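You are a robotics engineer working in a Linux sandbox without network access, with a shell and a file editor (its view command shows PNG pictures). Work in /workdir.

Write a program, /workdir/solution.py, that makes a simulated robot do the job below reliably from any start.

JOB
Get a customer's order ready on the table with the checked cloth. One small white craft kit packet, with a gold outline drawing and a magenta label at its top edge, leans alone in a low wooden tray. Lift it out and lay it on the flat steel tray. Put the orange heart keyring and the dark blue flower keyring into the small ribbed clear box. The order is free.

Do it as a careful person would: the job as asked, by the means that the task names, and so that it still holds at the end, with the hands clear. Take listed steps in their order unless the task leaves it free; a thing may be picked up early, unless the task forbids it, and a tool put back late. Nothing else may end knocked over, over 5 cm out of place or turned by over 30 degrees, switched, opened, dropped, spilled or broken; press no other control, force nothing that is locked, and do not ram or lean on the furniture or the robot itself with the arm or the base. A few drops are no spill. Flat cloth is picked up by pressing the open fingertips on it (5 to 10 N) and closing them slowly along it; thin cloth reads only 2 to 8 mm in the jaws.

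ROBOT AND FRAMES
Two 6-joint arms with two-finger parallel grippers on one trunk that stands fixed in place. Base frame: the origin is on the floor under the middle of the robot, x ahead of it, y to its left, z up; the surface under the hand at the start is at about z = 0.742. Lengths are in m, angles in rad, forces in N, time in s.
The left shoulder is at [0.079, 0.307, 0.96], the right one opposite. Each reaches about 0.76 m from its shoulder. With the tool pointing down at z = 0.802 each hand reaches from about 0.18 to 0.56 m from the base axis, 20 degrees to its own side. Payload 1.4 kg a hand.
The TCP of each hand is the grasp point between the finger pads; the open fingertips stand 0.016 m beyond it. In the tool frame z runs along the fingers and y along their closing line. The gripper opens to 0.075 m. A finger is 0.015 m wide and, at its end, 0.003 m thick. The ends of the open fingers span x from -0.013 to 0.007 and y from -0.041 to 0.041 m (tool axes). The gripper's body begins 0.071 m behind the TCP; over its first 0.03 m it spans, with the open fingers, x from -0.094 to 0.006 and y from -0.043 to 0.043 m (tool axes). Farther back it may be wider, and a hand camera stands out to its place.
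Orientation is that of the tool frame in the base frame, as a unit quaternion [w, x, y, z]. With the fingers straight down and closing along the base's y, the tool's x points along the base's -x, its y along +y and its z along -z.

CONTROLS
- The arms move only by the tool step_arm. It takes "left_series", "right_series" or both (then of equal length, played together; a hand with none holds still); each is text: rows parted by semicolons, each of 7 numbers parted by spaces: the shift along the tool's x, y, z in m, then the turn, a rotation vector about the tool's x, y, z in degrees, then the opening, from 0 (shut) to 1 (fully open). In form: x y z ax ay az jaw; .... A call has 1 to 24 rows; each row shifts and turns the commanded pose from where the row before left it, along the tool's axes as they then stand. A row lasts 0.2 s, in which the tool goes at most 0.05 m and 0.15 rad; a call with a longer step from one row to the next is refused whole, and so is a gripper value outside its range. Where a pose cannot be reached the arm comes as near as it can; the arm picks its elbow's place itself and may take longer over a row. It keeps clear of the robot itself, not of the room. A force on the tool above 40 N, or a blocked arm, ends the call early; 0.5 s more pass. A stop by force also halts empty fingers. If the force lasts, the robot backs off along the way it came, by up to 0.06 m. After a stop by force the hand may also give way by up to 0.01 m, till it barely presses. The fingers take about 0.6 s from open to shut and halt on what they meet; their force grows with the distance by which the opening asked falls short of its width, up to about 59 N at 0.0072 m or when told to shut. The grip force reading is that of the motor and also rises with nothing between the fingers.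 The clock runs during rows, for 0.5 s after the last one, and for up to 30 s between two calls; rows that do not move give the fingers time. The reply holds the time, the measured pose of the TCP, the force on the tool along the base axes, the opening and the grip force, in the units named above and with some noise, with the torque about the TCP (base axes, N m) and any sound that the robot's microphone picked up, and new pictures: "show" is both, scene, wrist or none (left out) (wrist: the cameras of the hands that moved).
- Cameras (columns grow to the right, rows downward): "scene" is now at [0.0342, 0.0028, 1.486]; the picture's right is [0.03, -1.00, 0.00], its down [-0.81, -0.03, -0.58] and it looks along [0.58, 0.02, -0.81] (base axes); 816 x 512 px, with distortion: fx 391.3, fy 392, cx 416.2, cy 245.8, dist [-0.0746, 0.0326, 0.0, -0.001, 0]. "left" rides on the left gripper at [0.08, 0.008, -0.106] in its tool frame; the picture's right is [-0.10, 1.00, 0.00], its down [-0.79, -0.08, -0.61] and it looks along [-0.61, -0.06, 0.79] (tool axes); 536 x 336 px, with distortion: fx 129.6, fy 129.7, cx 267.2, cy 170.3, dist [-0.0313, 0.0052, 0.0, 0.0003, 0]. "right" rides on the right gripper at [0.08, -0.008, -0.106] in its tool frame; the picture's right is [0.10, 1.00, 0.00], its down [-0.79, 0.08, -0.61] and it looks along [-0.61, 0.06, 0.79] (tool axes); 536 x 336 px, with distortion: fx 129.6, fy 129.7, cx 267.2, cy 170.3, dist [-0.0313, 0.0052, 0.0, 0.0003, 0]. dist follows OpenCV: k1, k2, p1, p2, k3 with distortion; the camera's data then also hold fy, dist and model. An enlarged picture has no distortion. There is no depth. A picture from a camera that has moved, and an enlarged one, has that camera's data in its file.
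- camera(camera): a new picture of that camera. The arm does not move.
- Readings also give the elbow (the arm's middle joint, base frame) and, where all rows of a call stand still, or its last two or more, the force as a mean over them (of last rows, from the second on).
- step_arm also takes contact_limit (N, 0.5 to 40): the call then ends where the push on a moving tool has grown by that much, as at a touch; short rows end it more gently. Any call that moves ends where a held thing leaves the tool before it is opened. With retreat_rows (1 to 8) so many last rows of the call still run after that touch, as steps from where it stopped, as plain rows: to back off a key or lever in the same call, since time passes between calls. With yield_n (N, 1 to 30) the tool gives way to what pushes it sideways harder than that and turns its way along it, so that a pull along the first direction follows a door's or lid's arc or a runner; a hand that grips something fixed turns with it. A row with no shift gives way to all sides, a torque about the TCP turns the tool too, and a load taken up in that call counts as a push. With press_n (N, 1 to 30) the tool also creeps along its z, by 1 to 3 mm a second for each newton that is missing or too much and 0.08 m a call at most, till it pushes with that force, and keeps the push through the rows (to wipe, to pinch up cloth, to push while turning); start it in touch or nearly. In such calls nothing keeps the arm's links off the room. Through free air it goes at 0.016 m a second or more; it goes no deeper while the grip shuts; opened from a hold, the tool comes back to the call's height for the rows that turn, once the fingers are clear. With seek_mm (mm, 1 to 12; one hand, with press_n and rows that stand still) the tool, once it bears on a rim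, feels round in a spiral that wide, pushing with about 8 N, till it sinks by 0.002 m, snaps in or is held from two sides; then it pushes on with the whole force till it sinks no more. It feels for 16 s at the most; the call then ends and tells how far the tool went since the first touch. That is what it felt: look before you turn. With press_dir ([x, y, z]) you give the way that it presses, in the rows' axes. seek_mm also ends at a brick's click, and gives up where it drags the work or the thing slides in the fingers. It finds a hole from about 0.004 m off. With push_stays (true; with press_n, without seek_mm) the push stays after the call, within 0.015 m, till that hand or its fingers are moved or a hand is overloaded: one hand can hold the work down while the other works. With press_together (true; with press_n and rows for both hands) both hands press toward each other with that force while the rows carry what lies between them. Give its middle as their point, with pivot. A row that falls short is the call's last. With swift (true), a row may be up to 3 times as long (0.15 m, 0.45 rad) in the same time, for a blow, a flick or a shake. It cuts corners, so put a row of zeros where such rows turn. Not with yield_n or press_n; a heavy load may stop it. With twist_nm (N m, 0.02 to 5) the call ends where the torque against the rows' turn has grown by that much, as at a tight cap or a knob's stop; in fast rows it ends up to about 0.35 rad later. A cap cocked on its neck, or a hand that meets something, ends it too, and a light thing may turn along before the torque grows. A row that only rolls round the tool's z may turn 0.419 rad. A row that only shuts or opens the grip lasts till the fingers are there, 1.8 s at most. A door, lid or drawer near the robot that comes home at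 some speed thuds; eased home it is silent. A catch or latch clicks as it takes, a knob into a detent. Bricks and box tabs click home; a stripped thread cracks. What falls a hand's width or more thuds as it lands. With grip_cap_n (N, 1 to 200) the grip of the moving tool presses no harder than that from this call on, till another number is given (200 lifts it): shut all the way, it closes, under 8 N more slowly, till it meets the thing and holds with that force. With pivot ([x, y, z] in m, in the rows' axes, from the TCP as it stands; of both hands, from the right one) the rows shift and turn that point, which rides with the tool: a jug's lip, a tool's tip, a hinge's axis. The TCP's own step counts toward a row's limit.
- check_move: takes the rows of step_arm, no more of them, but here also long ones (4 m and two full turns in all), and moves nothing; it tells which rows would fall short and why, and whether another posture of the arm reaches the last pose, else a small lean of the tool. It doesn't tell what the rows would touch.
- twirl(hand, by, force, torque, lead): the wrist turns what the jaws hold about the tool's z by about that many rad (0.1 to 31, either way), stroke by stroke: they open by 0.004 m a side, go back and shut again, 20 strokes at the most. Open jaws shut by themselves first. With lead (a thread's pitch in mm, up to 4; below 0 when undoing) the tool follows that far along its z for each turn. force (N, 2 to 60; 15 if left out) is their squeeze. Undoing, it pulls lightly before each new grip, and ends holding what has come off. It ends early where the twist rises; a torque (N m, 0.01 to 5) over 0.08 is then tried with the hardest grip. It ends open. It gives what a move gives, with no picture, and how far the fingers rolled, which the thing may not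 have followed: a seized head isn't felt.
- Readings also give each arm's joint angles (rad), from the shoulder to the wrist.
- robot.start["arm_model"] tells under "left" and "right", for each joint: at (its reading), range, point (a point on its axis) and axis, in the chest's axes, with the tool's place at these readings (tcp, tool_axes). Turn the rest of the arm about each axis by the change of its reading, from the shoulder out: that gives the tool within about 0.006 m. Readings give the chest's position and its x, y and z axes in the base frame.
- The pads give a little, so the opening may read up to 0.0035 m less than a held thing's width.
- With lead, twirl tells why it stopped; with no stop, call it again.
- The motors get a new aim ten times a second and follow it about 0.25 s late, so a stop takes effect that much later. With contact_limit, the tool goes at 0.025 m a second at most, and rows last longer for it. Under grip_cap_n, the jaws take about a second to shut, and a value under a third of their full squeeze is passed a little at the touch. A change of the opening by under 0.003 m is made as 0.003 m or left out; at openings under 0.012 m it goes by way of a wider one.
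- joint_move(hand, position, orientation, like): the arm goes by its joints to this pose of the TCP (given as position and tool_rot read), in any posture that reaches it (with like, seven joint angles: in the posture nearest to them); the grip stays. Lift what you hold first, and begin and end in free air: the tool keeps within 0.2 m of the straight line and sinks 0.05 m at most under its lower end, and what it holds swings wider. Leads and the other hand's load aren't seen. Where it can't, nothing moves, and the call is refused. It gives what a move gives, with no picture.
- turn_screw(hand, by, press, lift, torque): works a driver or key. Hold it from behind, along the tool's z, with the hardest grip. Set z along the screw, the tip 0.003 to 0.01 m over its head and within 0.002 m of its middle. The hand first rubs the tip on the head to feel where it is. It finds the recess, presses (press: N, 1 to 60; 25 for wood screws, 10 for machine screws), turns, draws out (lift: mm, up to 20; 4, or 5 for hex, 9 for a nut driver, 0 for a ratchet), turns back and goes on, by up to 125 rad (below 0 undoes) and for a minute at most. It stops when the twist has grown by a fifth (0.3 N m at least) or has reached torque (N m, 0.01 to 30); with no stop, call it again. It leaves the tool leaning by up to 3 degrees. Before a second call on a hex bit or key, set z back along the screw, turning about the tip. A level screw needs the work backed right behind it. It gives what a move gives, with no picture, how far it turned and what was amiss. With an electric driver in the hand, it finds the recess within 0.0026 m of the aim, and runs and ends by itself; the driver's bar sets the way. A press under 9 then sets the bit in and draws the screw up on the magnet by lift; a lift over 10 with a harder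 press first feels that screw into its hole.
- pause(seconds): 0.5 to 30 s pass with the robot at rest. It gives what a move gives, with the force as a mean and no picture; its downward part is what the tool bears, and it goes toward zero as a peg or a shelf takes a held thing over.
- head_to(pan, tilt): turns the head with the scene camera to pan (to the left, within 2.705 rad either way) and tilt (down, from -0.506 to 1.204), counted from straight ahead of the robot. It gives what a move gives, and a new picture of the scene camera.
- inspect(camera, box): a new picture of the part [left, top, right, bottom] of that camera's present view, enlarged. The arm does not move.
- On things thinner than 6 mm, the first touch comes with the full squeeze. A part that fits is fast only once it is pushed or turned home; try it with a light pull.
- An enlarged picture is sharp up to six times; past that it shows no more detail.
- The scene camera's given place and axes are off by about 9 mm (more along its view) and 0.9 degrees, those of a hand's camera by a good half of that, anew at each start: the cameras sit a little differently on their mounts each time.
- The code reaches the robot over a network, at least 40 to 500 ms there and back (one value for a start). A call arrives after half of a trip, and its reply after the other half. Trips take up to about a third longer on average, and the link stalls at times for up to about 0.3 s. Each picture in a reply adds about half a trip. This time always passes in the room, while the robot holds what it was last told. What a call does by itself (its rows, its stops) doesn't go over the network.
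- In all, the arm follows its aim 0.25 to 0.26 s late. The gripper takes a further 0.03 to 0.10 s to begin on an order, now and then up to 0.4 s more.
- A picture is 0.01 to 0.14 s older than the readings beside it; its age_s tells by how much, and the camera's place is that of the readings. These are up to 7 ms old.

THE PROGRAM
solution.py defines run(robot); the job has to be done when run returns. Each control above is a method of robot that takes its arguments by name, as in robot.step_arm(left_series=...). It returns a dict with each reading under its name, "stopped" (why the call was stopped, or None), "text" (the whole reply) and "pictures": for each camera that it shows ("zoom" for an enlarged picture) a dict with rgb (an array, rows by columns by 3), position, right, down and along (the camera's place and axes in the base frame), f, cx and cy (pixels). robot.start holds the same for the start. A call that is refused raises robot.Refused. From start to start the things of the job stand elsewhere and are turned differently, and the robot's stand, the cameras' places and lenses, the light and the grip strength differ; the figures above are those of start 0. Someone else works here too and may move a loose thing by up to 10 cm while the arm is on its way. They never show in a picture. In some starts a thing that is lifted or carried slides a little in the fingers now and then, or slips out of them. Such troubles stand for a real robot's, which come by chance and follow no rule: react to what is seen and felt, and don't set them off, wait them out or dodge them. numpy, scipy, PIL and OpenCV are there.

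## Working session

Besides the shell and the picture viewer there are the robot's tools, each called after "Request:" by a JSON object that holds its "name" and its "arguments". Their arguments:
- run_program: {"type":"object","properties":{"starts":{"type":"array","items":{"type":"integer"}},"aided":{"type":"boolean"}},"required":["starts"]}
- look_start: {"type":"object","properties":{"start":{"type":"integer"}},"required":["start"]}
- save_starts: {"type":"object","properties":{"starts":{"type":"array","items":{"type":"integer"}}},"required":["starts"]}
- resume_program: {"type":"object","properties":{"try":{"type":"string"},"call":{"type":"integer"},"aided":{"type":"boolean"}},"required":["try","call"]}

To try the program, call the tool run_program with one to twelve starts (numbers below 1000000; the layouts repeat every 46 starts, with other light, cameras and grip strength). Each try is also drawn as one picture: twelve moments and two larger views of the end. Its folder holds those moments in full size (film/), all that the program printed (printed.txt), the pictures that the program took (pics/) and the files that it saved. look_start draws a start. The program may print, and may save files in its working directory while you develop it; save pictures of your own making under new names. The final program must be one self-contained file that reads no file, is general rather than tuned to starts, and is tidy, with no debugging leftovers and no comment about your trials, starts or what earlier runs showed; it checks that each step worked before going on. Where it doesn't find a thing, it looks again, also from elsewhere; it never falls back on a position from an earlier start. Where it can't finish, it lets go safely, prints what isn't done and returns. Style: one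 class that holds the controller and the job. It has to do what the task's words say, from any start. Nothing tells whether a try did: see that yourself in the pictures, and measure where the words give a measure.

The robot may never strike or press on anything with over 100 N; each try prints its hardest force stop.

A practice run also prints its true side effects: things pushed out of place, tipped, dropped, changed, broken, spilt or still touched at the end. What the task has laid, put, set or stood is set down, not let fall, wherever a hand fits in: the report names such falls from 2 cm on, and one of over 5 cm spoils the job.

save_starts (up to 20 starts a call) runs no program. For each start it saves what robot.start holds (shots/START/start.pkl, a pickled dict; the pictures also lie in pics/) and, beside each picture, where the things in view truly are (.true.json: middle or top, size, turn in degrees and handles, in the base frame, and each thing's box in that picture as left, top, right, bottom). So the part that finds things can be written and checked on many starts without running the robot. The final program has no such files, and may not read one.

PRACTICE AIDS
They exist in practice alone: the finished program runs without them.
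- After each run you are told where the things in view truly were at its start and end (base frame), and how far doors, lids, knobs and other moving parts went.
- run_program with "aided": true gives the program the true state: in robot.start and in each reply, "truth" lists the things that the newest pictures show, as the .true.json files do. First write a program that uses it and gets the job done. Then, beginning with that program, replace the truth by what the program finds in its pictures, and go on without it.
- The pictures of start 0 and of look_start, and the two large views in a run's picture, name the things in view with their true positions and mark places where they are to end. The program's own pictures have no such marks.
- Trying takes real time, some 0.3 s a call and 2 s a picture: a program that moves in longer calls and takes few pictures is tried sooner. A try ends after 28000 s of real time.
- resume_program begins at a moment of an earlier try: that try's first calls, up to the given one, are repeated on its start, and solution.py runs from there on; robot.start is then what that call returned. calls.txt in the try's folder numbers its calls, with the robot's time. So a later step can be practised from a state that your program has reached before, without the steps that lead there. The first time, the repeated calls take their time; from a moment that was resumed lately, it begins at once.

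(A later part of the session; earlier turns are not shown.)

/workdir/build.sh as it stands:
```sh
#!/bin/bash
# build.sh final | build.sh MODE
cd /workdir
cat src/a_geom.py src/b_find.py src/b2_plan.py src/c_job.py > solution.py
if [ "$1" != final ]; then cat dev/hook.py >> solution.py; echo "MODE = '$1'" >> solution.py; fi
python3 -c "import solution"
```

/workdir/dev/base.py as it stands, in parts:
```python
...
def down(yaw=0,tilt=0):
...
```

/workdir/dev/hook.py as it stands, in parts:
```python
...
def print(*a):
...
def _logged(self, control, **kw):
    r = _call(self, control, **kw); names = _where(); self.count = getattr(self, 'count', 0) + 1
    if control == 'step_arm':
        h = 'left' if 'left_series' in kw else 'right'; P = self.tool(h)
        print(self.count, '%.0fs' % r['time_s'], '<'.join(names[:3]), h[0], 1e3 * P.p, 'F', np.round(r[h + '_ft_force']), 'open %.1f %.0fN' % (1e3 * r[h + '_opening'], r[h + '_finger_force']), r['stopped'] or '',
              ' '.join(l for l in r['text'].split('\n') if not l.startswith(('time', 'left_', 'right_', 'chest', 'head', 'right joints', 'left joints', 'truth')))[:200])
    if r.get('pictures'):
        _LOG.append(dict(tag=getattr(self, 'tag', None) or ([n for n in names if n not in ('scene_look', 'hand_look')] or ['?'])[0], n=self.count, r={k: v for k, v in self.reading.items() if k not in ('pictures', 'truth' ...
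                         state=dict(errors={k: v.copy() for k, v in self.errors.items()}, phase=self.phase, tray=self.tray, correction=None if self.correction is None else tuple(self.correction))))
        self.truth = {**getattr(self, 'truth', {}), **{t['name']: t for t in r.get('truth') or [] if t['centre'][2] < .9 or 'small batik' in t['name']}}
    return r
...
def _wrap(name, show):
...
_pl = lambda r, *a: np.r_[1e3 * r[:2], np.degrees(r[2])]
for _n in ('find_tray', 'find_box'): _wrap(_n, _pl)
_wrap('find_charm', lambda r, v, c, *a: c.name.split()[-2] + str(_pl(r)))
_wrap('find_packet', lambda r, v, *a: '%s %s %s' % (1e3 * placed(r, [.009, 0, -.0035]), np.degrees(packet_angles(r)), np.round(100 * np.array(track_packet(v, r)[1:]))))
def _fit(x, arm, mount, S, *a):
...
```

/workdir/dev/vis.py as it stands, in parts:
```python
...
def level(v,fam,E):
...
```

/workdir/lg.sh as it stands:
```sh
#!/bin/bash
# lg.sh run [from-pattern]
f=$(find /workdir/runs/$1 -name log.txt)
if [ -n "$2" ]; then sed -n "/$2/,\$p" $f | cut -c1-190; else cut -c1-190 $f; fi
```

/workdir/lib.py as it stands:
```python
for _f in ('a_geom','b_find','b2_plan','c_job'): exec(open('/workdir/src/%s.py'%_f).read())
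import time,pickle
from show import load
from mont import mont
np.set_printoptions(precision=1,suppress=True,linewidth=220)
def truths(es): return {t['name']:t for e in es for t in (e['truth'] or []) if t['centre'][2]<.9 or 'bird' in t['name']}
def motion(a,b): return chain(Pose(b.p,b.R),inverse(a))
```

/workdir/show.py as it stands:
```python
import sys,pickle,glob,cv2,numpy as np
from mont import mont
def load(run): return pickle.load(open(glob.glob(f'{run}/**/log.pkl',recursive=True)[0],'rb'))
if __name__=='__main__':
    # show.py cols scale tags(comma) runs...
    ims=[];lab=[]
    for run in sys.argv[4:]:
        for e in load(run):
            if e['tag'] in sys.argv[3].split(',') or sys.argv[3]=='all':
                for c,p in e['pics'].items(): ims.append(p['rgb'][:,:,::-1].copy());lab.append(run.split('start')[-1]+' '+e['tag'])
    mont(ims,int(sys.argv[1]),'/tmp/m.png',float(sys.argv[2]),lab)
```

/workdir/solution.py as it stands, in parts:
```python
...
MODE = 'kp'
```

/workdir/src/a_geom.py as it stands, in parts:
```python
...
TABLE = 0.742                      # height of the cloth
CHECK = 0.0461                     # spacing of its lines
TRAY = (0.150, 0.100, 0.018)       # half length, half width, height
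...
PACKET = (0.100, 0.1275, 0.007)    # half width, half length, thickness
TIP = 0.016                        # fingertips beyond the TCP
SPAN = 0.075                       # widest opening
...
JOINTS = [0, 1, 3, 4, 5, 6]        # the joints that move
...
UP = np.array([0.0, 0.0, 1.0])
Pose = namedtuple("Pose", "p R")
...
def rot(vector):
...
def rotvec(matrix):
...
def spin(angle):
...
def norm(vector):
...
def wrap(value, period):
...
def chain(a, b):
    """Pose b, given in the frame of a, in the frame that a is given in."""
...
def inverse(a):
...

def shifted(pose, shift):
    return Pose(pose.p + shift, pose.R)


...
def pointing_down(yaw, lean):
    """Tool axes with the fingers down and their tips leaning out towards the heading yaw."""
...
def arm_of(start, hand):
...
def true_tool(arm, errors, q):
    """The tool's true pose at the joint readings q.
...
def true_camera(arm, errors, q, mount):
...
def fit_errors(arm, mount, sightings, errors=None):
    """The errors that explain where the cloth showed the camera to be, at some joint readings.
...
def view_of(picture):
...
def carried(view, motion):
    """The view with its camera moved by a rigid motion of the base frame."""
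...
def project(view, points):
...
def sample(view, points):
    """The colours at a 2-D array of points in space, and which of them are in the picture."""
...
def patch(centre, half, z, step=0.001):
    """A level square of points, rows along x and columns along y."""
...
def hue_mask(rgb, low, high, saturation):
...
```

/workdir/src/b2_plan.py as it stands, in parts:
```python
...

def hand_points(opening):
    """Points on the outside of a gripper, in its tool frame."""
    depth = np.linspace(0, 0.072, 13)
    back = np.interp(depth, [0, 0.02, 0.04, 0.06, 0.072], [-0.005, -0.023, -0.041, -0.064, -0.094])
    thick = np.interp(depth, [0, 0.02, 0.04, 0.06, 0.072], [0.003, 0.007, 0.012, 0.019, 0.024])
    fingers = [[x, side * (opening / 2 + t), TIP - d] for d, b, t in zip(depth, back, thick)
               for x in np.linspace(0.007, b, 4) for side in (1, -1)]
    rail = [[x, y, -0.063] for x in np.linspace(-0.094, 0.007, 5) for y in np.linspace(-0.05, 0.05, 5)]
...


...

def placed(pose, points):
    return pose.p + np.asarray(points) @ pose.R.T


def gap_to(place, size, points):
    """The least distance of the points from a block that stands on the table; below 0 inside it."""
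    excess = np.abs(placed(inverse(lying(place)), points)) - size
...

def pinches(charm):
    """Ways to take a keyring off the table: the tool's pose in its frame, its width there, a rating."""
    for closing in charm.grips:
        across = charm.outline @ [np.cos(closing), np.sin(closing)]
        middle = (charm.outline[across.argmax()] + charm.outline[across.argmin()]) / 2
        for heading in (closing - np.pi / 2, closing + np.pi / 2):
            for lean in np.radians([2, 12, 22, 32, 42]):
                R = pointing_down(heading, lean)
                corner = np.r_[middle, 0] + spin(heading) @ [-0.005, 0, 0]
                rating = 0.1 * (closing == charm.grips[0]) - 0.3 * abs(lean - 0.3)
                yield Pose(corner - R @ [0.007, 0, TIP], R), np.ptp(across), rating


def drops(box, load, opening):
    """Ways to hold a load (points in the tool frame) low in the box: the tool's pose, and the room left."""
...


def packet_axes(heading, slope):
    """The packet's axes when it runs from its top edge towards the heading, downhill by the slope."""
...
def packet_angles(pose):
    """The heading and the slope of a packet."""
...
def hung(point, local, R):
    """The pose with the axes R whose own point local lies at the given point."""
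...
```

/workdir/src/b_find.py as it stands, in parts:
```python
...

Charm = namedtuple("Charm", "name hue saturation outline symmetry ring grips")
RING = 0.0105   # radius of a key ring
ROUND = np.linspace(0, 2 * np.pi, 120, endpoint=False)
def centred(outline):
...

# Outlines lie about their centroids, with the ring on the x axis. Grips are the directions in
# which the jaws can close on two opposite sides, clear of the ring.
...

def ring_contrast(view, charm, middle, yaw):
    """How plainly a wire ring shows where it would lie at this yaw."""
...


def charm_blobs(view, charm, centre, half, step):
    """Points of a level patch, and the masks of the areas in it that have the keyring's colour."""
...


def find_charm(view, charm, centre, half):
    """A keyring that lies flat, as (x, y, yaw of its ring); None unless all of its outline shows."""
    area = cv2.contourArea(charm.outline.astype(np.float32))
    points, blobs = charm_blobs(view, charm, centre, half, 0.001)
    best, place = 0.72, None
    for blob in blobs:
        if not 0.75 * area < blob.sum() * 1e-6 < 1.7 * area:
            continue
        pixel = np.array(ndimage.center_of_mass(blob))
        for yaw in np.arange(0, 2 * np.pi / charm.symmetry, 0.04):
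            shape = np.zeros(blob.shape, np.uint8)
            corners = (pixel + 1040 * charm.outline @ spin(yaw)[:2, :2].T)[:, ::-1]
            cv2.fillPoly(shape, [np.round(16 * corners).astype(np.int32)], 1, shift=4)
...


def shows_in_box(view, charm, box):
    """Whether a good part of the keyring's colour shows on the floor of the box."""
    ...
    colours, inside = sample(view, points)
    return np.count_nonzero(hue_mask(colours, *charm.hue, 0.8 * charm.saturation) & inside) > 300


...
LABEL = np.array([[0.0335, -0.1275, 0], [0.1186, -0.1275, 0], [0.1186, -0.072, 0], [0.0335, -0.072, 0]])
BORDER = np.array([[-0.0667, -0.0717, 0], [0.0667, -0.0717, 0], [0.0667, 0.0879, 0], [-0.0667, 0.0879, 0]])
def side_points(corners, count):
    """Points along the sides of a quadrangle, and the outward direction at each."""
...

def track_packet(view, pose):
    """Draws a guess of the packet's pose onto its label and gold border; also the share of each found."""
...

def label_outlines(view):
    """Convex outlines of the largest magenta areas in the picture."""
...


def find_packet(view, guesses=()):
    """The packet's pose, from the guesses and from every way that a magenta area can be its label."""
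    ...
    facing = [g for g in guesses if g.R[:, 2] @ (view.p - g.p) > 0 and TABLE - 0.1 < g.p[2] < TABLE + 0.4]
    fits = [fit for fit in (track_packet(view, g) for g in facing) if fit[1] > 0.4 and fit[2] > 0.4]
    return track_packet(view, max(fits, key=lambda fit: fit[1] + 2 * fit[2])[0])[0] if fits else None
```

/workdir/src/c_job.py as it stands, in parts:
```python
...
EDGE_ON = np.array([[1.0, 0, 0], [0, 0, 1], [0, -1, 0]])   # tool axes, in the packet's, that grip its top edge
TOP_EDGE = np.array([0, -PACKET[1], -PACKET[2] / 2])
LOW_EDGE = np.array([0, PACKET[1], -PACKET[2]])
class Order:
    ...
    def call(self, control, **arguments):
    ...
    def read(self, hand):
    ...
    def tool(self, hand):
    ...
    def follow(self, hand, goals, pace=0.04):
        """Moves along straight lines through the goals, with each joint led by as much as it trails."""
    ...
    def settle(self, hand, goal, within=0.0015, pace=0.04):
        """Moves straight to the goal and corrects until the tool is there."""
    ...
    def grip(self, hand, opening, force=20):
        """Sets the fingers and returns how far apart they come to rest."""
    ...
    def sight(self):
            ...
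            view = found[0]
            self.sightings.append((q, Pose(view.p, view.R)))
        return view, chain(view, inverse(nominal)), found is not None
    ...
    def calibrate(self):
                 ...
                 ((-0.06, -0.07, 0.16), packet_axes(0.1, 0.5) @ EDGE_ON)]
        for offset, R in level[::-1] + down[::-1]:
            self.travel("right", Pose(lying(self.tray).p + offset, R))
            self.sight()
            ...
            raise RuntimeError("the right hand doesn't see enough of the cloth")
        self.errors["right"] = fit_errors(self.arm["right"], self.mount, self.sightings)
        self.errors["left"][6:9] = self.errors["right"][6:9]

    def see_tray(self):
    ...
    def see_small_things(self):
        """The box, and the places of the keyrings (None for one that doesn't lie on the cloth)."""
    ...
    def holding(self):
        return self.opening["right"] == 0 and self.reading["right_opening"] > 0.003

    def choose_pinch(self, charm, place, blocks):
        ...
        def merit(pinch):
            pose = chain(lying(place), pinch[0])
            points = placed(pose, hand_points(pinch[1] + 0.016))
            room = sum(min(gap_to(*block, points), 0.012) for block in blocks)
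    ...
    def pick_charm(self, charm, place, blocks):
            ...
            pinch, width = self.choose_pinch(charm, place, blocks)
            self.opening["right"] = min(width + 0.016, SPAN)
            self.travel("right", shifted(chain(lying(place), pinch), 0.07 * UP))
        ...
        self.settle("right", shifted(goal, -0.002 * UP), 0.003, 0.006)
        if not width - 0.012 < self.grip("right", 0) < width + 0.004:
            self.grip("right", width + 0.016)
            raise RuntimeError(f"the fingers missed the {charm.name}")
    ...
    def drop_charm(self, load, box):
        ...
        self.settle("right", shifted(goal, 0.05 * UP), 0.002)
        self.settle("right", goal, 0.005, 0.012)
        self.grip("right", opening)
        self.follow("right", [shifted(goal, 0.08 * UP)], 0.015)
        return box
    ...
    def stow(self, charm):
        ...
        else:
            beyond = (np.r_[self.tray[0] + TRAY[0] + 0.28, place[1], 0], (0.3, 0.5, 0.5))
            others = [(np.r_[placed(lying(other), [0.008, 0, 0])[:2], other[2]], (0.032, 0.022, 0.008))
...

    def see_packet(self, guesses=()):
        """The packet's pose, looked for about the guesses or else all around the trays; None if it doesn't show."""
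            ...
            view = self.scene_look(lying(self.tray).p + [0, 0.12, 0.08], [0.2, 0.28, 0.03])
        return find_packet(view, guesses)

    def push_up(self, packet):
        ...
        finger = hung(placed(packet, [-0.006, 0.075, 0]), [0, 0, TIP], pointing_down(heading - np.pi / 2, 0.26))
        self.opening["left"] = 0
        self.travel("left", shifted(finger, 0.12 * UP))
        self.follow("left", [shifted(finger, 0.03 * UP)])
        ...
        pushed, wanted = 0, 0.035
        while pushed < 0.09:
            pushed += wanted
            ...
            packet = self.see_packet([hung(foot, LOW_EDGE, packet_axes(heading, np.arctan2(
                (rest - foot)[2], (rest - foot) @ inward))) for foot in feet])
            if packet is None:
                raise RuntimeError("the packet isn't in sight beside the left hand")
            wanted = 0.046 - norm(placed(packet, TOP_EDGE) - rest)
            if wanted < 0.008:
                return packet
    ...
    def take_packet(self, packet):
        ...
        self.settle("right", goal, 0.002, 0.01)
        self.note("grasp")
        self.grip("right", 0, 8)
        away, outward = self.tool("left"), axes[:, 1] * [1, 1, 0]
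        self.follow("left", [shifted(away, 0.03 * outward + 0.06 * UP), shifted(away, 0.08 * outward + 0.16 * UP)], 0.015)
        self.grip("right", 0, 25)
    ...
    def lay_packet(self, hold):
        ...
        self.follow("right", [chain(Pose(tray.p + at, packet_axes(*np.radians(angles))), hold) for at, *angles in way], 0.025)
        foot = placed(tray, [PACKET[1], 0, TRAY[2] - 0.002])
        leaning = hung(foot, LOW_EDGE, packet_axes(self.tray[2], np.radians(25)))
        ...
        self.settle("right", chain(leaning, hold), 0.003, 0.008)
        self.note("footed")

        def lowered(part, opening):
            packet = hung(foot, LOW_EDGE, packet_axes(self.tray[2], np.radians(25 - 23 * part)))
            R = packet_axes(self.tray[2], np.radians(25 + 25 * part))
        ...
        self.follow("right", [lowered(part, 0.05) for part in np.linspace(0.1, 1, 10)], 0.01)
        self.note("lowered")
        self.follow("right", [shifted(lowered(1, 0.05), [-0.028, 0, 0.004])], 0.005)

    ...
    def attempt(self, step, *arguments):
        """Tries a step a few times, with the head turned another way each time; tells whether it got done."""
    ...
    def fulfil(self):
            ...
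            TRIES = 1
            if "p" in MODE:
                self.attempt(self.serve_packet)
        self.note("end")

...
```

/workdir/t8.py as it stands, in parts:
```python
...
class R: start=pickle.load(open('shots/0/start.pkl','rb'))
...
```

View /tmp/m.png

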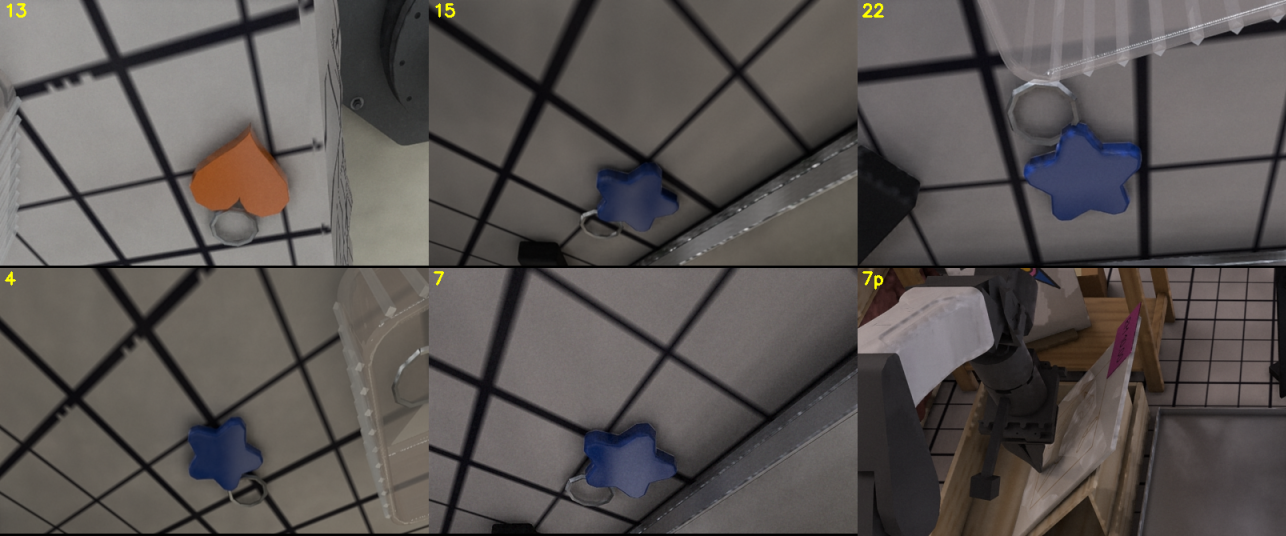

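```bash
cd /workdir && python3 - <<'EOF'
from lib import *
np.set_printoptions(precision=2)
for st,idx,px in((13,0,(300,225)),(15,-1,(268,255)),(22,-1,(280,225)),(4,-1,(290,242)),(7,-1,(262,245))):
    L=load(f'runs/011_start{st}');E=[e for e in L if e['tag']=='pick_charm' and 'zoom' in e['pics']]
    im=E[idx]['pics']['zoom']['rgb'];x,y=px
    f=lambda a:(a.reshape(-1,3).mean(0),cv2.cvtColor(np.float32(a.reshape(-1,3).mean(0)[None,None]/255),cv2.COLOR_RGB2HSV)[0,0])
    print(st,*f(im[y-4:y+4,x-4:x+4]),'bg',np.median(im.reshape(-1,3),0))
EOF
./lg.sh 011_start1 | sed -n '/^3[89] /,/^4[45] /p' | cut -c1-120; ./lg.sh 011_start13 | sed -n '/^6[3-5] /,/^9[2-5] /p' | grep -v "fit_err\|park" | cut -c1-120;  ./lg.sh 011_start13 'NOTE grasp' | cut -c1-120; ./lg.sh 011_start4 | tail -9 | cut -c1-120
```

```text
13 [151.31  86.5   50.61] [21.38  0.67  0.59] bg [145. 141. 136.]
15 [44.47 49.72 74.81] [229.62   0.41   0.29] bg [90. 85. 81.]
22 [ 63.42  69.48 101.23] [230.38   0.37   0.4 ] bg [106. 101. 103.]
4 [44.28 51.67 78.5 ] [227.04   0.44   0.31] bg [103.  97.  89.]
7 [ 74.25  79.23 105.59] [230.46   0.3    0.41] bg [99. 95. 96.]
39 75s follow<settle<pick_charm r [ 359.3 -143.1  769.9] F [-1. -0.  3.] open 54.5 0N  
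40 76s follow<settle<pick_charm r [ 362.7 -141.   773.1] F [ 0.  0. -5.] open 54.5 0N  
   settled [0.1 1.1 0.5] [ 0.2 -0.2  0.1] q [ 24.  21. 147. -28.  79. -10.]
41 77s follow<settle<pick_charm r [ 364.  -140.3  757.9] F [-1. -1.  7.] open 54.4 0N  
   settled [1.4 1.8 1.4] [ 0.1 -0.4  0. ] q [ 24.  25. 147. -33.  80. -10.]
42 79s grip<pick_charm<stow r [ 367.  -139.4  758.6] F [-3. -0.  2.] open 38.6 16N  
43 82s follow<rise<drop_charm r [ 366.2 -140.6  833.5] F [ 2.  2. -1.] open 18.2 0N stopped in row 4 (right hand): the h
44 83s follow<travel<put_back r [ 366.2 -139.8  832.5] F [-2.  0.  2.] open 0.0 34N  
64 128s follow<settle<pick_charm r [ 506.6 -198.2  774.3] F [-4. -3.  3.] open 54.0 0N  
   settled [0.6 0.8 1. ] [-0.  -0.3  0.2] q [ 19.  45.  92.  34. 119.  68.]
65 130s follow<settle<pick_charm r [ 504.6 -198.9  758.9] F [-1.  0.  5.] open 54.0 0N  
   settled [-1.4  0.1  1.6] [-0.2  0.3  0.2] q [ 19.  47.  92.  32. 119.  68.]
66 132s grip<pick_charm<stow r [ 505.3 -198.8  759.3] F [4. 2. 4.] open 33.6 17N  
67 134s follow<rise<drop_charm r [ 504.6 -197.9  805.5] F [-3. -2.  1.] open 12.9 0N stopped in row 3 (right hand): the 
68 134s follow<rise<put_back r [ 503.9 -199.1  832.6] F [ 4.  2. -2.] open 0.0 44N  
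69 135s follow<travel<put_back r [ 504.2 -199.4  834.8] F [ 1.  1. -1.] open 0.0 44N  
70 137s follow<settle<put_back r [ 506.6 -198.   765.7] F [-0. -1.  3.] open 0.0 44N  
71 138s follow<settle<put_back r [ 506.7 -198.9  765.3] F [2. 1. 6.] open 0.0 44N  
72 138s follow<settle<put_back r [ 507.1 -200.2  765.3] F [4. 3. 6.] open 0.0 44N  
73 139s follow<settle<put_back r [ 507.1 -199.8  765.2] F [-2.  0.  7.] open 0.0 44N  
   settled [ 1.9 -1.   3.9] [-0.3 -0.7 -0.2] q [ 19.  46.  92.  33. 120.  68.]
74 140s grip<put_back<stow r [ 505.2 -200.6  764.4] F [-2.  0.  8.] open 11.8 0N  
Setback: the right hand was stopped: stopped in row 3 (right hand): the held thing left the tool; the commanded pose is 
   find_box [ 451.  -335.   -41.1]
   find_charm heart[ 324.8 -281.1   71. ]
   find_charm flower[ 525.9 -216.9  208.2]
78 152s follow<travel<pick_charm r [ 512.9 -216.6  829.3] F [3. 0. 2.] open 54.3 0N  
   find_charm flower[ 526.7 -216.5  208.2]
81 154s follow<settle<pick_charm r [ 514.  -215.8  773.6] F [-2. -1.  3.] open 54.3 0N  
   settled [-0.7  0.6  0.3] [-0.1 -0.  -0.2] q [ 13.  37. 109.   4.  99.  14.]
82 155s follow<settle<pick_charm r [ 513.8 -216.8  758.8] F [1. 1. 4.] open 54.3 0N  
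   settled [-0.9 -0.4  1.5] [-0.1  0.1 -0.3] q [ 13.  39. 109.   2.  99.  14.]
83 158s grip<pick_charm<stow r [ 515.3 -216.9  759. ] F [0. 0. 4.] open 26.3 16N  
84 159s follow<rise<drop_charm r [ 515.  -218.2  834.9] F [-1.  0. -3.] open 26.3 17N  
85 161s follow<travel<drop_charm r [ 445.7 -331.7  831.9] F [ 5.  0. -2.] open 26.3 17N  
   find_box [ 454.  -338.   -43.3]
88 163s follow<settle<drop_charm r [ 448.8 -335.   819.8] F [-5.  0.  1.] open 26.3 17N  
89 164s follow<settle<drop_charm r [ 452.5 -335.4  821.8] F [-2.  1.  1.] open 26.3 17N  
   settled [1.2 0.1 0.5] [ 0.  -0.1 -0. ] q [ -0.  21. 121.  14. 109.  35.]
90 166s follow<settle<drop_charm r [ 472.2 -347.8  797.2] F [-3. -0. 12.] open 26.3 17N  
91 167s follow<settle<drop_charm r [ 450.2 -338.   764. ] F [-0. -1.  2.] open 14.6 0N stopped in row 3 (right hand): th
92 168s follow<rise<put_back r [ 447.2 -339.2  832.1] F [-0.  0. -3.] open 0.0 0N  
   NOTE grasp [481. 169. 846.] 180.0 49
123 219s grip<take_packet<serve_packet r [495.3  95.2 937.9] F [-2. -1.  1.] open 19.9 8N  
124 221s follow<take_packet<serve_packet l [473.7 254.4 857.6] F [ 0. -1. -3.] open 0.0 44N stopped in row 6 (right hand
Setback: the left hand was stopped: stopped in row 6 (right hand): the held thing left the tool; the commanded pose is n
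   NOTE end [481. 208. 864.] 178.0 33
91 183s follow<settle<take_packet r [595.   65.4 947.4] F [-9. -5.  1.] open 54.1 0N  
92 184s follow<settle<take_packet r [596.4  64.1 947.3] F [-4. -1. -0.] open 54.1 0N  
   settled [ 0.6  0.4 -0.7] [0.  0.1 0.1] q [  25.   46.   88.  -19.   37. -110.]
93 185s follow<settle<take_packet r [601.4  92.5 941.7] F [-7. -4.  1.] open 54.1 0N  
   settled [0.3 0.3 1.4] [ 0.1 -0.2 -0.2] q [  28.   50.   82.  -19.   40. -108.]
   NOTE grasp [584. 169. 846.] 180.0 49
95 189s grip<take_packet<serve_packet r [602.5  92.2 936.3] F [-1. -2.  1.] open 18.6 11N  
Setback: the left hand can't reach that far
   NOTE end [584. 172. 849.] -180.0 50
```

```bash
cd /workdir && python3 - <<'EOF'
from lib import *
L=load('runs/011_start13');e=L[-1];print(e['r']['right_opening'],e['r']['right_finger_force'],e['r']['right_position'])
EOF
ls runs/011_start13 runs/011_start13/film | head -30; tail -4 runs/011_start13/calls.txt | cut -c1-250; cat runs/011_start13/printed.txt | head; grep -n "^4[23]\b" runs/011_start1/calls.txt | cut -c1-300
```

```text
0.0067 18.2 [0.4814, 0.0959, 0.9371]
runs/011_start13:
calls.txt
film
film.png
log.pkl
log.txt
pics
printed.txt
solution.py

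runs/011_start13/film:
00_0s.png
01_18s.png
02_33s.png
03_58s.png
04_74s.png
05_90s.png
06_105s.png
07_121s.png
08_142s.png
09_170s.png
10_189s.png
11_221s.png
122 215.8 s inspect
123 218.9 s step_arm
124 220.8 s step_arm
125 220.9 s inspect
42:42 79.4 s step_arm
43:43 81.8 s step_arm
```

```bash
cd /workdir && cat > t9.py <<'EOF'
from lib import *
import sys
for run in sys.argv[1:]:
    L=load(run);st=int(run.split('start')[-1]);
    A=arm_of(pickle.load(open(f'shots/{st%46}/start.pkl','rb')),'right')
    for e in L:
        if e['tag']=='see_packet' and e['r']['right_opening']<.012:
            v=carried(view_of(e['pics']['zoom']),Pose(*e['state']['correction']))
            T=true_tool(A,e['state']['errors']['right'],np.array(e['r']['right_joint angles'])[JOINTS])
            P=find_packet(v,[chain(T,inverse(Pose(TOP_EDGE + [0.01, 0.011, 0], spin(np.radians(-10)) @ EDGE_ON)))])
            if P is None:print(run,e['n'],None);continue
            H=chain(inverse(P),T);print(run,e['n'],1e3*(H.p-TOP_EDGE),np.degrees(rotvec(H.R@EDGE_ON.T)),e['r']['right_opening'],e['r']['right_finger_force'])
EOF
python3 t9.py runs/010_start0 runs/011_start{1,15,22}; for s in 1 15 22; do ./lg.sh 011_start$s 'NOTE grasp' | head -5 | cut -c1-110; done
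```

```text
runs/010_start0 49 [ 8.8 10.6  5. ] [ 1.   0.2 -9.3] 0.0058 16.4
runs/010_start0 54 [10.9  8.  -3.5] [ 0.6  0.8 -9.9] 0.0058 17.0
runs/011_start1 119 [10.1  8.8  4.4] [  1.4   0.3 -10.1] 0.0056 25.5
runs/011_start1 123 [11.9  8.2 -0.3] [  0.6   0.8 -10.6] 0.0055 25.3
runs/011_start1 127 [11.5  9.7 -1.6] [  0.8   0.9 -10.6] 0.0055 25.1
runs/011_start15 121 [12.3 12.1  4.8] [ 1.7  0.1 -9.3] 0.0055 24.1
runs/011_start15 127 [ 9.6 20.9  3.9] [ 0.3  0.6 -9.4] 0.0055 23.6
runs/011_start15 130 [ 8.4 20.5  2.3] [ 0.4  0.4 -9.4] 0.0055 23.4
runs/011_start22 113 [ 9.7 10.5  5. ] [  1.3   0.6 -10.3] 0.0056 22.8
runs/011_start22 117 [11.5 16.1  0.1] [  0.9   0.9 -10.9] 0.0056 22.2
runs/011_start22 119 [11.1 17.5 -1.3] [  0.9   0.9 -10.9] 0.0056 22.1
   NOTE grasp [536. 169. 846.] 180.0 49
115 190s grip<take_packet<serve_packet r [536.8  92.  935.1] F [-4. -4.  1.] open 18.8 9N  
116 193s follow<take_packet<serve_packet l [513.6 303.2 957.9] F [-5.  0. -2.] open 0.0 41N  
117 194s grip<take_packet<serve_packet r [535.1  93.2 931.2] F [-2. -2.  1.] open 5.6 25N  
118 198s follow<travel<park l [267.1 469.9 980.3] F [6. 2. 2.] open 0.0 41N  
   NOTE grasp [533. 268. 846.] -180.0 49
117 232s grip<take_packet<serve_packet r [534.4 194.1 930.2] F [-2. -2.  1.] open 21.9 10N  
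118 236s follow<take_packet<serve_packet l [511.9 400.6 960.7] F [-6. -2. -2.] open 0.0 38N  
119 237s grip<take_packet<serve_packet r [533.5 193.2 925.6] F [-2. -1.  1.] open 5.5 24N  
120 239s follow<travel<park l [271.5 468.1 982.3] F [4. 2. 2.] open 0.0 39N  
   NOTE grasp [540. 219. 846.] 180.0 49
109 226s grip<take_packet<serve_packet r [547.2 141.9 932. ] F [-2. -2.  1.] open 19.5 11N  
110 230s follow<take_packet<serve_packet l [521.6 348.3 963. ] F [-6. -1. -2.] open 0.0 39N  
111 231s grip<take_packet<serve_packet r [547.6 141.1 927.3] F [-1. -1.  1.] open 5.6 22N  
112 234s follow<travel<park l [268.9 468.7 980.2] F [6. 3. 3.] open 0.0 39N  
```

```bash
cd /workdir && cat > ed.py <<'EOF'
class F:
    def __init__(s,p): s.p='/workdir/'+p;s.t=open(s.p).read()
    def rep(s,a,b):
        assert s.t.count(a)==1,(s.t.count(a),a);s.t=s.t.replace(a,b);return s
    def cut(s,a,b,new):
        "replace from start of a up to (not including) b"
        i=s.t.index(a);j=s.t.index(b,i+1) if b else len(s.t);s.t=s.t[:i]+new+s.t[j:];return s
    def save(s): open(s.p,'w').write(s.t)
EOF
python3 - <<'EOF'
from ed import F
f=F('src/b_find.py')
f.rep('Charm = namedtuple("Charm", "name hue saturation outline symmetry ring grips")','Charm = namedtuple("Charm", "name hue saturations outline symmetry ring grips")')
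f.cut('# Outlines lie about their centroids','def ring_contrast','''# Outlines lie about their centroids, with the ring on the x axis. A grip is the direction in which
# the jaws close (degrees), how far to the left of the centroid they do, the width there and a rating.
HEART = Charm("orange heart keyring", (8, 34), (0.6, 0.48, 0.36),
              centred(0.001375 * np.c_[13 * np.cos(ROUND) - 5 * np.cos(2 * ROUND) - 2 * np.cos(3 * ROUND)
                                       - np.cos(4 * ROUND), 16 * np.sin(ROUND) ** 3]),
              1, 0.0275, [(90, -0.004, 0.043, 0.15), (48, 0, 0.038, 0), (132, 0, 0.038, 0)])
FLOWER = Charm("dark blue flower keyring", (205, 250), (0.45, 0.33, 0.22),
               (0.0172 + 0.0032 * np.cos(5 * (ROUND + np.pi / 2)))[:, None] * np.c_[np.cos(ROUND), np.sin(ROUND)],
               5, 0.027, [(72, 0.004, 0.031, 0.1), (108, -0.004, 0.031, 0.1), (144, 0.004, 0.031, 0),
                          (54, 0, 0.036, 0), (90, 0, 0.036, 0), (126, 0, 0.036, 0)])


''')
f.cut('def charm_blobs','        pixel = np','''def find_charm(view, charm, centre, half):
    """A keyring that lies flat, as (x, y, yaw of its ring); None unless nearly all of its outline shows."""
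    area = 1e6 * cv2.contourArea(charm.outline.astype(np.float32))
    points = patch(centre, half, TABLE + 0.004)
    colours, inside = sample(view, points)
    blobs = []
    for saturation in charm.saturations:
        labels = ndimage.label(ndimage.binary_opening(hue_mask(colours, *charm.hue, saturation) & inside))[0]
        blobs += [labels == k for k, size in enumerate(np.bincount(labels.ravel())) if 0.75 * area < size < 1.7 * area]
    best, place = 0.72, None
    for blob in blobs:
''')
f.rep("0.8 * charm.saturation)","charm.saturations[-1])")
f.cut('def track_packet','def label_outlines','''def track_packet(view, pose, ties=None):
    """Draws a guess of the packet's pose onto its label and gold border; also the share of each found.

    ties(pose) gives further misses, in mm, from what the packet is known to rest on.
    """
    (label, label_out), (border, border_out) = side_points(LABEL, 12), side_points(BORDER, 28)
    points, outward = np.r_[label, border], np.r_[label_out, border_out]
    on_label = np.arange(len(points)) < len(label)
    for width in (0.012, 0.006, 0.003, 0.002):
        here, beside, ahead = (project(view, placed(pose, points + 0.001 * way))
                               for way in (0, outward, np.cross(outward, UP)))
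        along, across = ahead - here, beside - here
        scale = np.abs(along[:, 0] * across[:, 1] - along[:, 1] * across[:, 0]) / np.linalg.norm(along, axis=1)
        stretch = np.clip(0.8 * view.K[0, 0] * 0.001 / norm(pose.p - view.p) / (scale + 1e-9), 1, 4)
        offsets = stretch[:, None] * np.arange(-width - 0.002, width + 0.0021, 0.00025)
        local = points[:, None] + offsets[..., None] * outward[:, None]
        colours, inside = sample(view, placed(pose, local))
        red, green, blue = np.moveaxis(ndimage.gaussian_filter1d(colours, 1.5, axis=1), 2, 0)
        total = red + green + blue + 20
        magenta, gold = (np.minimum(red, blue) - green) / total, (green - blue) / total
        edge = np.where(magenta[:, 4:-12] - magenta[:, 12:-4] > 0.04, magenta[:, 6:-10] - magenta[:, 10:-6], 0)
        ridge = gold[:, 8:-8] - np.maximum(gold[:, :-16], gold[:, 16:])
        strength = np.where(on_label[:, None], edge, ridge) * inside.all(1)[:, None]
        found = strength.max(1) > 0.012
        if found.sum() < 20:
            return pose, 0.0, 0.0
        sight = (placed(pose, local[np.arange(len(points)), 8 + strength.argmax(1)]) - view.p)[found]

        def misses(x):
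            R, p = rot(x[:3]) @ pose.R, pose.p + x[3:]
            origin, direction = (view.p - p) @ R, sight @ R
            on_face = origin - direction * origin[2] / direction[:, 2:]
            off = 1000 * ((on_face - points[found]) * outward[found]).sum(1) / stretch[found]
            limit = 150 * width
            return np.r_[limit * np.sign(off) * np.sqrt(np.log1p((off / limit) ** 2)), 3 * x[:3], 20 * x[3:],
                         ties(Pose(p, R)) if ties else []]

        fit = least_squares(misses, np.zeros(6), x_scale=[1, 1, 1, 0.1, 0.1, 0.1], max_nfev=30)
        pose = Pose(pose.p + fit.x[3:], rot(fit.x[:3]) @ pose.R)
    found[found] = np.abs(fit.fun[:found.sum()]) < 0.43
    return pose, found[on_label].mean(), found[~on_label].mean()


''')
f.rep('def find_packet(view, guesses=()):','def find_packet(view, guesses=(), ties=None):')
f.cut('    fits = [fit for fit in (track',None,'''    fits = [fit for fit in (track_packet(view, g, ties) for g in facing)
            if fit[1] > 0.4 and fit[2] > (0.2 if ties else 0.4)]
    return track_packet(view, max(fits, key=lambda fit: fit[1] + 2 * fit[2])[0], ties)[0] if fits else None
''')
f.save()
f=F('src/b2_plan.py')
f.rep('''def placed(pose, points):
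    return pose.p + np.asarray(points) @ pose.R.T


''','')
f.cut('def pinches','def drops','''def pinches(charm):
    """Ways to take a keyring off the table: the tool's pose in its frame, its width there, a rating."""
    for closing, aside, width, rating in charm.grips:
        middle = spin(np.radians(closing)) @ [0, aside, 0]
        for heading in np.radians([closing - 90, closing + 90]):
            for lean in LEANS:
                R = pointing_down(heading, lean)
                ahead, behind = min(0.0045 / np.tan(lean), 0.012 * np.cos(lean)), 0.0045 * np.tan(lean)
                corner = middle + spin(heading) @ [(behind - ahead) / 2, 0, 0]
                yield hung(corner, [0.007, 0, TIP], R), width, rating - 3 * (lean - 0.25) ** 2


''')
f.rep("        for lean in np.radians([2, 12, 22, 32, 42]):","        for lean in LEANS:")
f.rep('''def hand_points(opening):''','''LEANS = np.radians([2, 12, 22, 32, 40])


def hand_points(opening):''')
f.save()
f=F('src/a_geom.py')
f.rep('''def shifted(pose, shift):''','''def placed(pose, points):
    """Points, given in the frame of the pose, in the frame that the pose is given in."""
    return pose.p + np.asarray(points) @ pose.R.T


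def shifted(pose, shift):''')
f.save()
f=F('src/c_job.py')
f.rep("self.sightings.append((q, Pose(view.p, view.R)))","self.sightings.append((q, view))")
f.rep('''        for offset, R in level[::-1] + down[::-1]:
''','''        places = self.see_small_things()[1]
        for offset, R in level[::-1] + down[::-1]:
''')
f.rep('''        self.errors["right"] = fit_errors(self.arm["right"], self.mount, self.sightings)
        self.errors["left"][6:9] = self.errors["right"][6:9]
''','''        errors = fit_errors(self.arm["right"], self.mount, self.sightings)
        views = [view._replace(**true_camera(self.arm["right"], errors, q, self.mount)._asdict())
                 for q, view in self.sightings]
        errors[6:8] += CHECK * squares_off(views, places)
        self.errors["right"], self.errors["left"][6:9] = errors, errors[6:9]
''')
f.rep("self.tray[0] + TRAY[0] + 0.28","self.tray[0] + TRAY[0] + 0.3")
f.rep("hand_points(pinch[1] + 0.016)","hand_points(pinch[1] + 0.02)")
f.rep("min(width + 0.016, SPAN)","width + 0.02")
f.rep('''        if not width - 0.012 < self.grip("right", 0) < width + 0.004:
            self.grip("right", width + 0.016)''','''        if abs(self.grip("right", 0) - width) > 0.009:
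            self.grip("right", width + 0.02)''')
f.rep('''        return self.opening["right"] == 0 and self.reading["right_opening"] > 0.003''','''        return self.opening["right"] == 0 and self.grip("right", 0, 25) > 0.003''')
f.rep('''        self.settle("right", goal, 0.005, 0.012)
        self.grip("right", opening)
''','''        self.follow("right", [goal], 0.012)
        if norm(self.tool("right").p - goal.p) > 0.009:
            raise RuntimeError("the keyring catches on the box")
        self.grip("right", opening)
''')
f.rep("def see_packet(self, guesses=()):","def see_packet(self, guesses=(), ties=None):")
f.rep("return find_packet(view, guesses)","return find_packet(view, guesses, ties)")
f.rep('''        self.opening["left"] = 0
''','''        floor = placed(packet, LOW_EDGE)[2]

        def ties(pose):
            corners = placed(pose, LOW_EDGE + [[PACKET[0], 0, 0], [-PACKET[0], 0, 0]])
            return np.r_[500 * (corners[:, 2] - floor), 200 * (placed(inverse(pose), rest)[2] - TOP_EDGE[2])]

        self.opening["left"] = 0
''')
f.rep("(rest - foot) @ inward))) for foot in feet])","(rest - foot) @ inward))) for foot in feet], ties)")
f.rep("[shifted(away, 0.03 * outward + 0.06 * UP), shifted(away, 0.08 * outward + 0.16 * UP)], 0.015)","[shifted(away, [-0.03, 0, 0.12] + 0.06 * outward)], 0.015)")
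f.rep("foot = placed(tray, [PACKET[1], 0, TRAY[2] - 0.002])","foot = placed(tray, [PACKET[1] - 0.006, 0, TRAY[2] - 0.001])")
f.rep("25 - 23 * part","25 - 20.5 * part")
f.rep("[-0.028, 0, 0.004]","[-0.025, 0, 0.003]")
f.rep('''        self.note("grasp")
''','')
f.rep('''        self.note("footed")
''','')
f.rep('''        self.note("lowered")
''','')
f.rep('''            if "p" in MODE:
                self.attempt(self.serve_packet)
''','''            if "p" in MODE and not self.attempt(self.serve_packet):
                self.call("pause", seconds=2)
                self.note("failed")
''')
f.save()
f=F('src/b_find.py')
f.rep('''def shows_in_box(''','''def squares_off(views, places):
    """By how many squares of the cloth the views must be shifted to show the keyrings at their places."""
    votes = []
    for view in views:
        for charm in (HEART, FLOWER):
            seen = find_charm(view, charm, places[charm.name], 0.08) if charm.name in places else None
            if seen is not None and norm(wrap((places[charm.name] - seen)[:2], CHECK)) < 0.008:
                votes.append((places[charm.name] - seen)[:2] / CHECK)
    return np.round(np.median(votes, axis=0)) if votes else np.zeros(2)


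def shows_in_box(''')
f.save()
f=F('dev/hook.py')
f.rep("_wrap('find_charm', lambda r, v, c, *a: c.name.split()[-2] + str(_pl(r)))","_wrap('find_charm', lambda r, v, c, *a: c.name.split()[-2] + str(_pl(r)))\n_wrap('squares_off', lambda r, *a: r)")
f.rep("r['stopped'] or '',\n","'',\n")
f.save()
EOF
cat > t10.py <<'EOF'
from lib import *
for run in ['010_start0']+[f'011_start{s}' for s in (1,4,7,13,15,22)]:
    L=load('runs/'+run);E=[e for e in L if e['tag']=='see_packet'];V=[carried(view_of(e['pics']['zoom']),Pose(*e['state']['correction'])) for e in E]
    tr=lambda e:[t for t in e['truth'] if 'small batik' in t['name']][0]
    t0=time.time();P0=find_packet(V[0]);off=placed(P0,[.009,0,-.0035])-tr(E[0])['centre'];o=f'{run} off {1e3*off} {time.time()-t0:.1f}s'
    rest=placed(P0,TOP_EDGE);floor=placed(P0,LOW_EDGE)[2];h=packet_angles(P0)[0];inw=spin(h)@[-1,0,0]
    def ties(pose):
        corners = placed(pose, LOW_EDGE + [[PACKET[0], 0, 0], [-PACKET[0], 0, 0]])
        return np.r_[500 * (corners[:, 2] - floor), 200 * (placed(inverse(pose), rest)[2] - TOP_EDGE[2])]
    for e,v in zip(E,V):
        if e['r']['left_opening']<.01 and e['r']['left_position'][2]<.85:
            G=[hung(f,LOW_EDGE,packet_axes(h,np.arctan2((rest-f)[2],(rest-f)@inw))) for f in [placed(P0,LOW_EDGE)+d*inw for d in(0.014,.028,.042,.056)]]
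            P=find_packet(v,G,ties)
            o+='\n    '+('None' if P is None else f"{1e3*(placed(P,[.009,0,-.0035])-tr(e)['centre']-off)} {np.degrees(packet_angles(P))} {tr(e)['tilt']} {np.round(100*np.array(track_packet(v,P,ties)[1:]))}")
    print(o)
EOF
python3 t10.py; ./build.sh p
```

```text
010_start0 off [ 8.5 -0.7 -0.3] 0.4s
    [ 0.1  0.3 -1. ] [89.6 45.2] 45 [98. 81.]
    [-0.1  0.5 -0.3] [89.4 49.1] 49 [100.  83.]
011_start1 off [-0.8 -1.9  0.1] 0.5s
    [-0.4  0.3 -0.1] [89.6 40.6] 40 [100.  84.]
    [-0.7  0.3 -0.1] [89.6 49. ] 49 [100.  79.]
011_start4 off [16.4 -4.1  0.8] 0.4s
    [ 0.2  0.3 -0.8] [89.8 40.9] 41 [98. 79.]
    [ 0.2  0.3 -0.3] [89.9 49.1] 49 [100.  74.]
011_start7 off [-2.  -3.5 -0.1] 0.4s
    [ 0.7  0.6 -0.9] [89.8 39.1] 39 [100.  75.]
    [ 0.4 -0.4 -0.6] [89.9 44.8] 45 [100.  63.]
    [ 0.6  0.6 -0.2] [90.1 49. ] 49 [98. 35.]
011_start13 off [13.7 -1.4  1. ] 0.4s
    [-0.9 -0.1 -0.9] [89.6 42.1] 42 [100.  77.]
    [ 0.1  0.3 -0.3] [89.7 49. ] 49 [100.  75.]
011_start15 off [-1.6  0.3  0. ] 0.4s
    [ 0.5  0.3 -1.1] [89.7 38.3] 38 [100.  78.]
    [ 0.3 -0.3 -0.5] [90.2 48.9] 49 [100.  62.]
011_start22 off [ 5.4 -2.3  0.4] 0.4s
    [ 0.2  0.6 -1. ] [89.7 39.7] 40 [100.  77.]
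    [ 0.7  0.1 -0.3] [89.7 49. ] 49 [100.  61.]
```

```bash
cd /workdir && python3 - <<'EOF'
from ed import F
f=F('src/c_job.py')
f.rep('self.errors["right"], self.errors["left"][6:9] = errors, errors[6:9]','self.errors["right"] = errors')
f.rep('''            wanted = 0.046 - norm(placed(packet, TOP_EDGE) - rest)
            if wanted < 0.008:''','''            wanted = 0.75 * (0.05 - norm(placed(packet, TOP_EDGE) - rest))
            if wanted < 0.007:''')
f.rep("while pushed < 0.09:","while pushed < 0.1:")
f.save()
EOF
./build.sh kp
```

```text
(no output)
```

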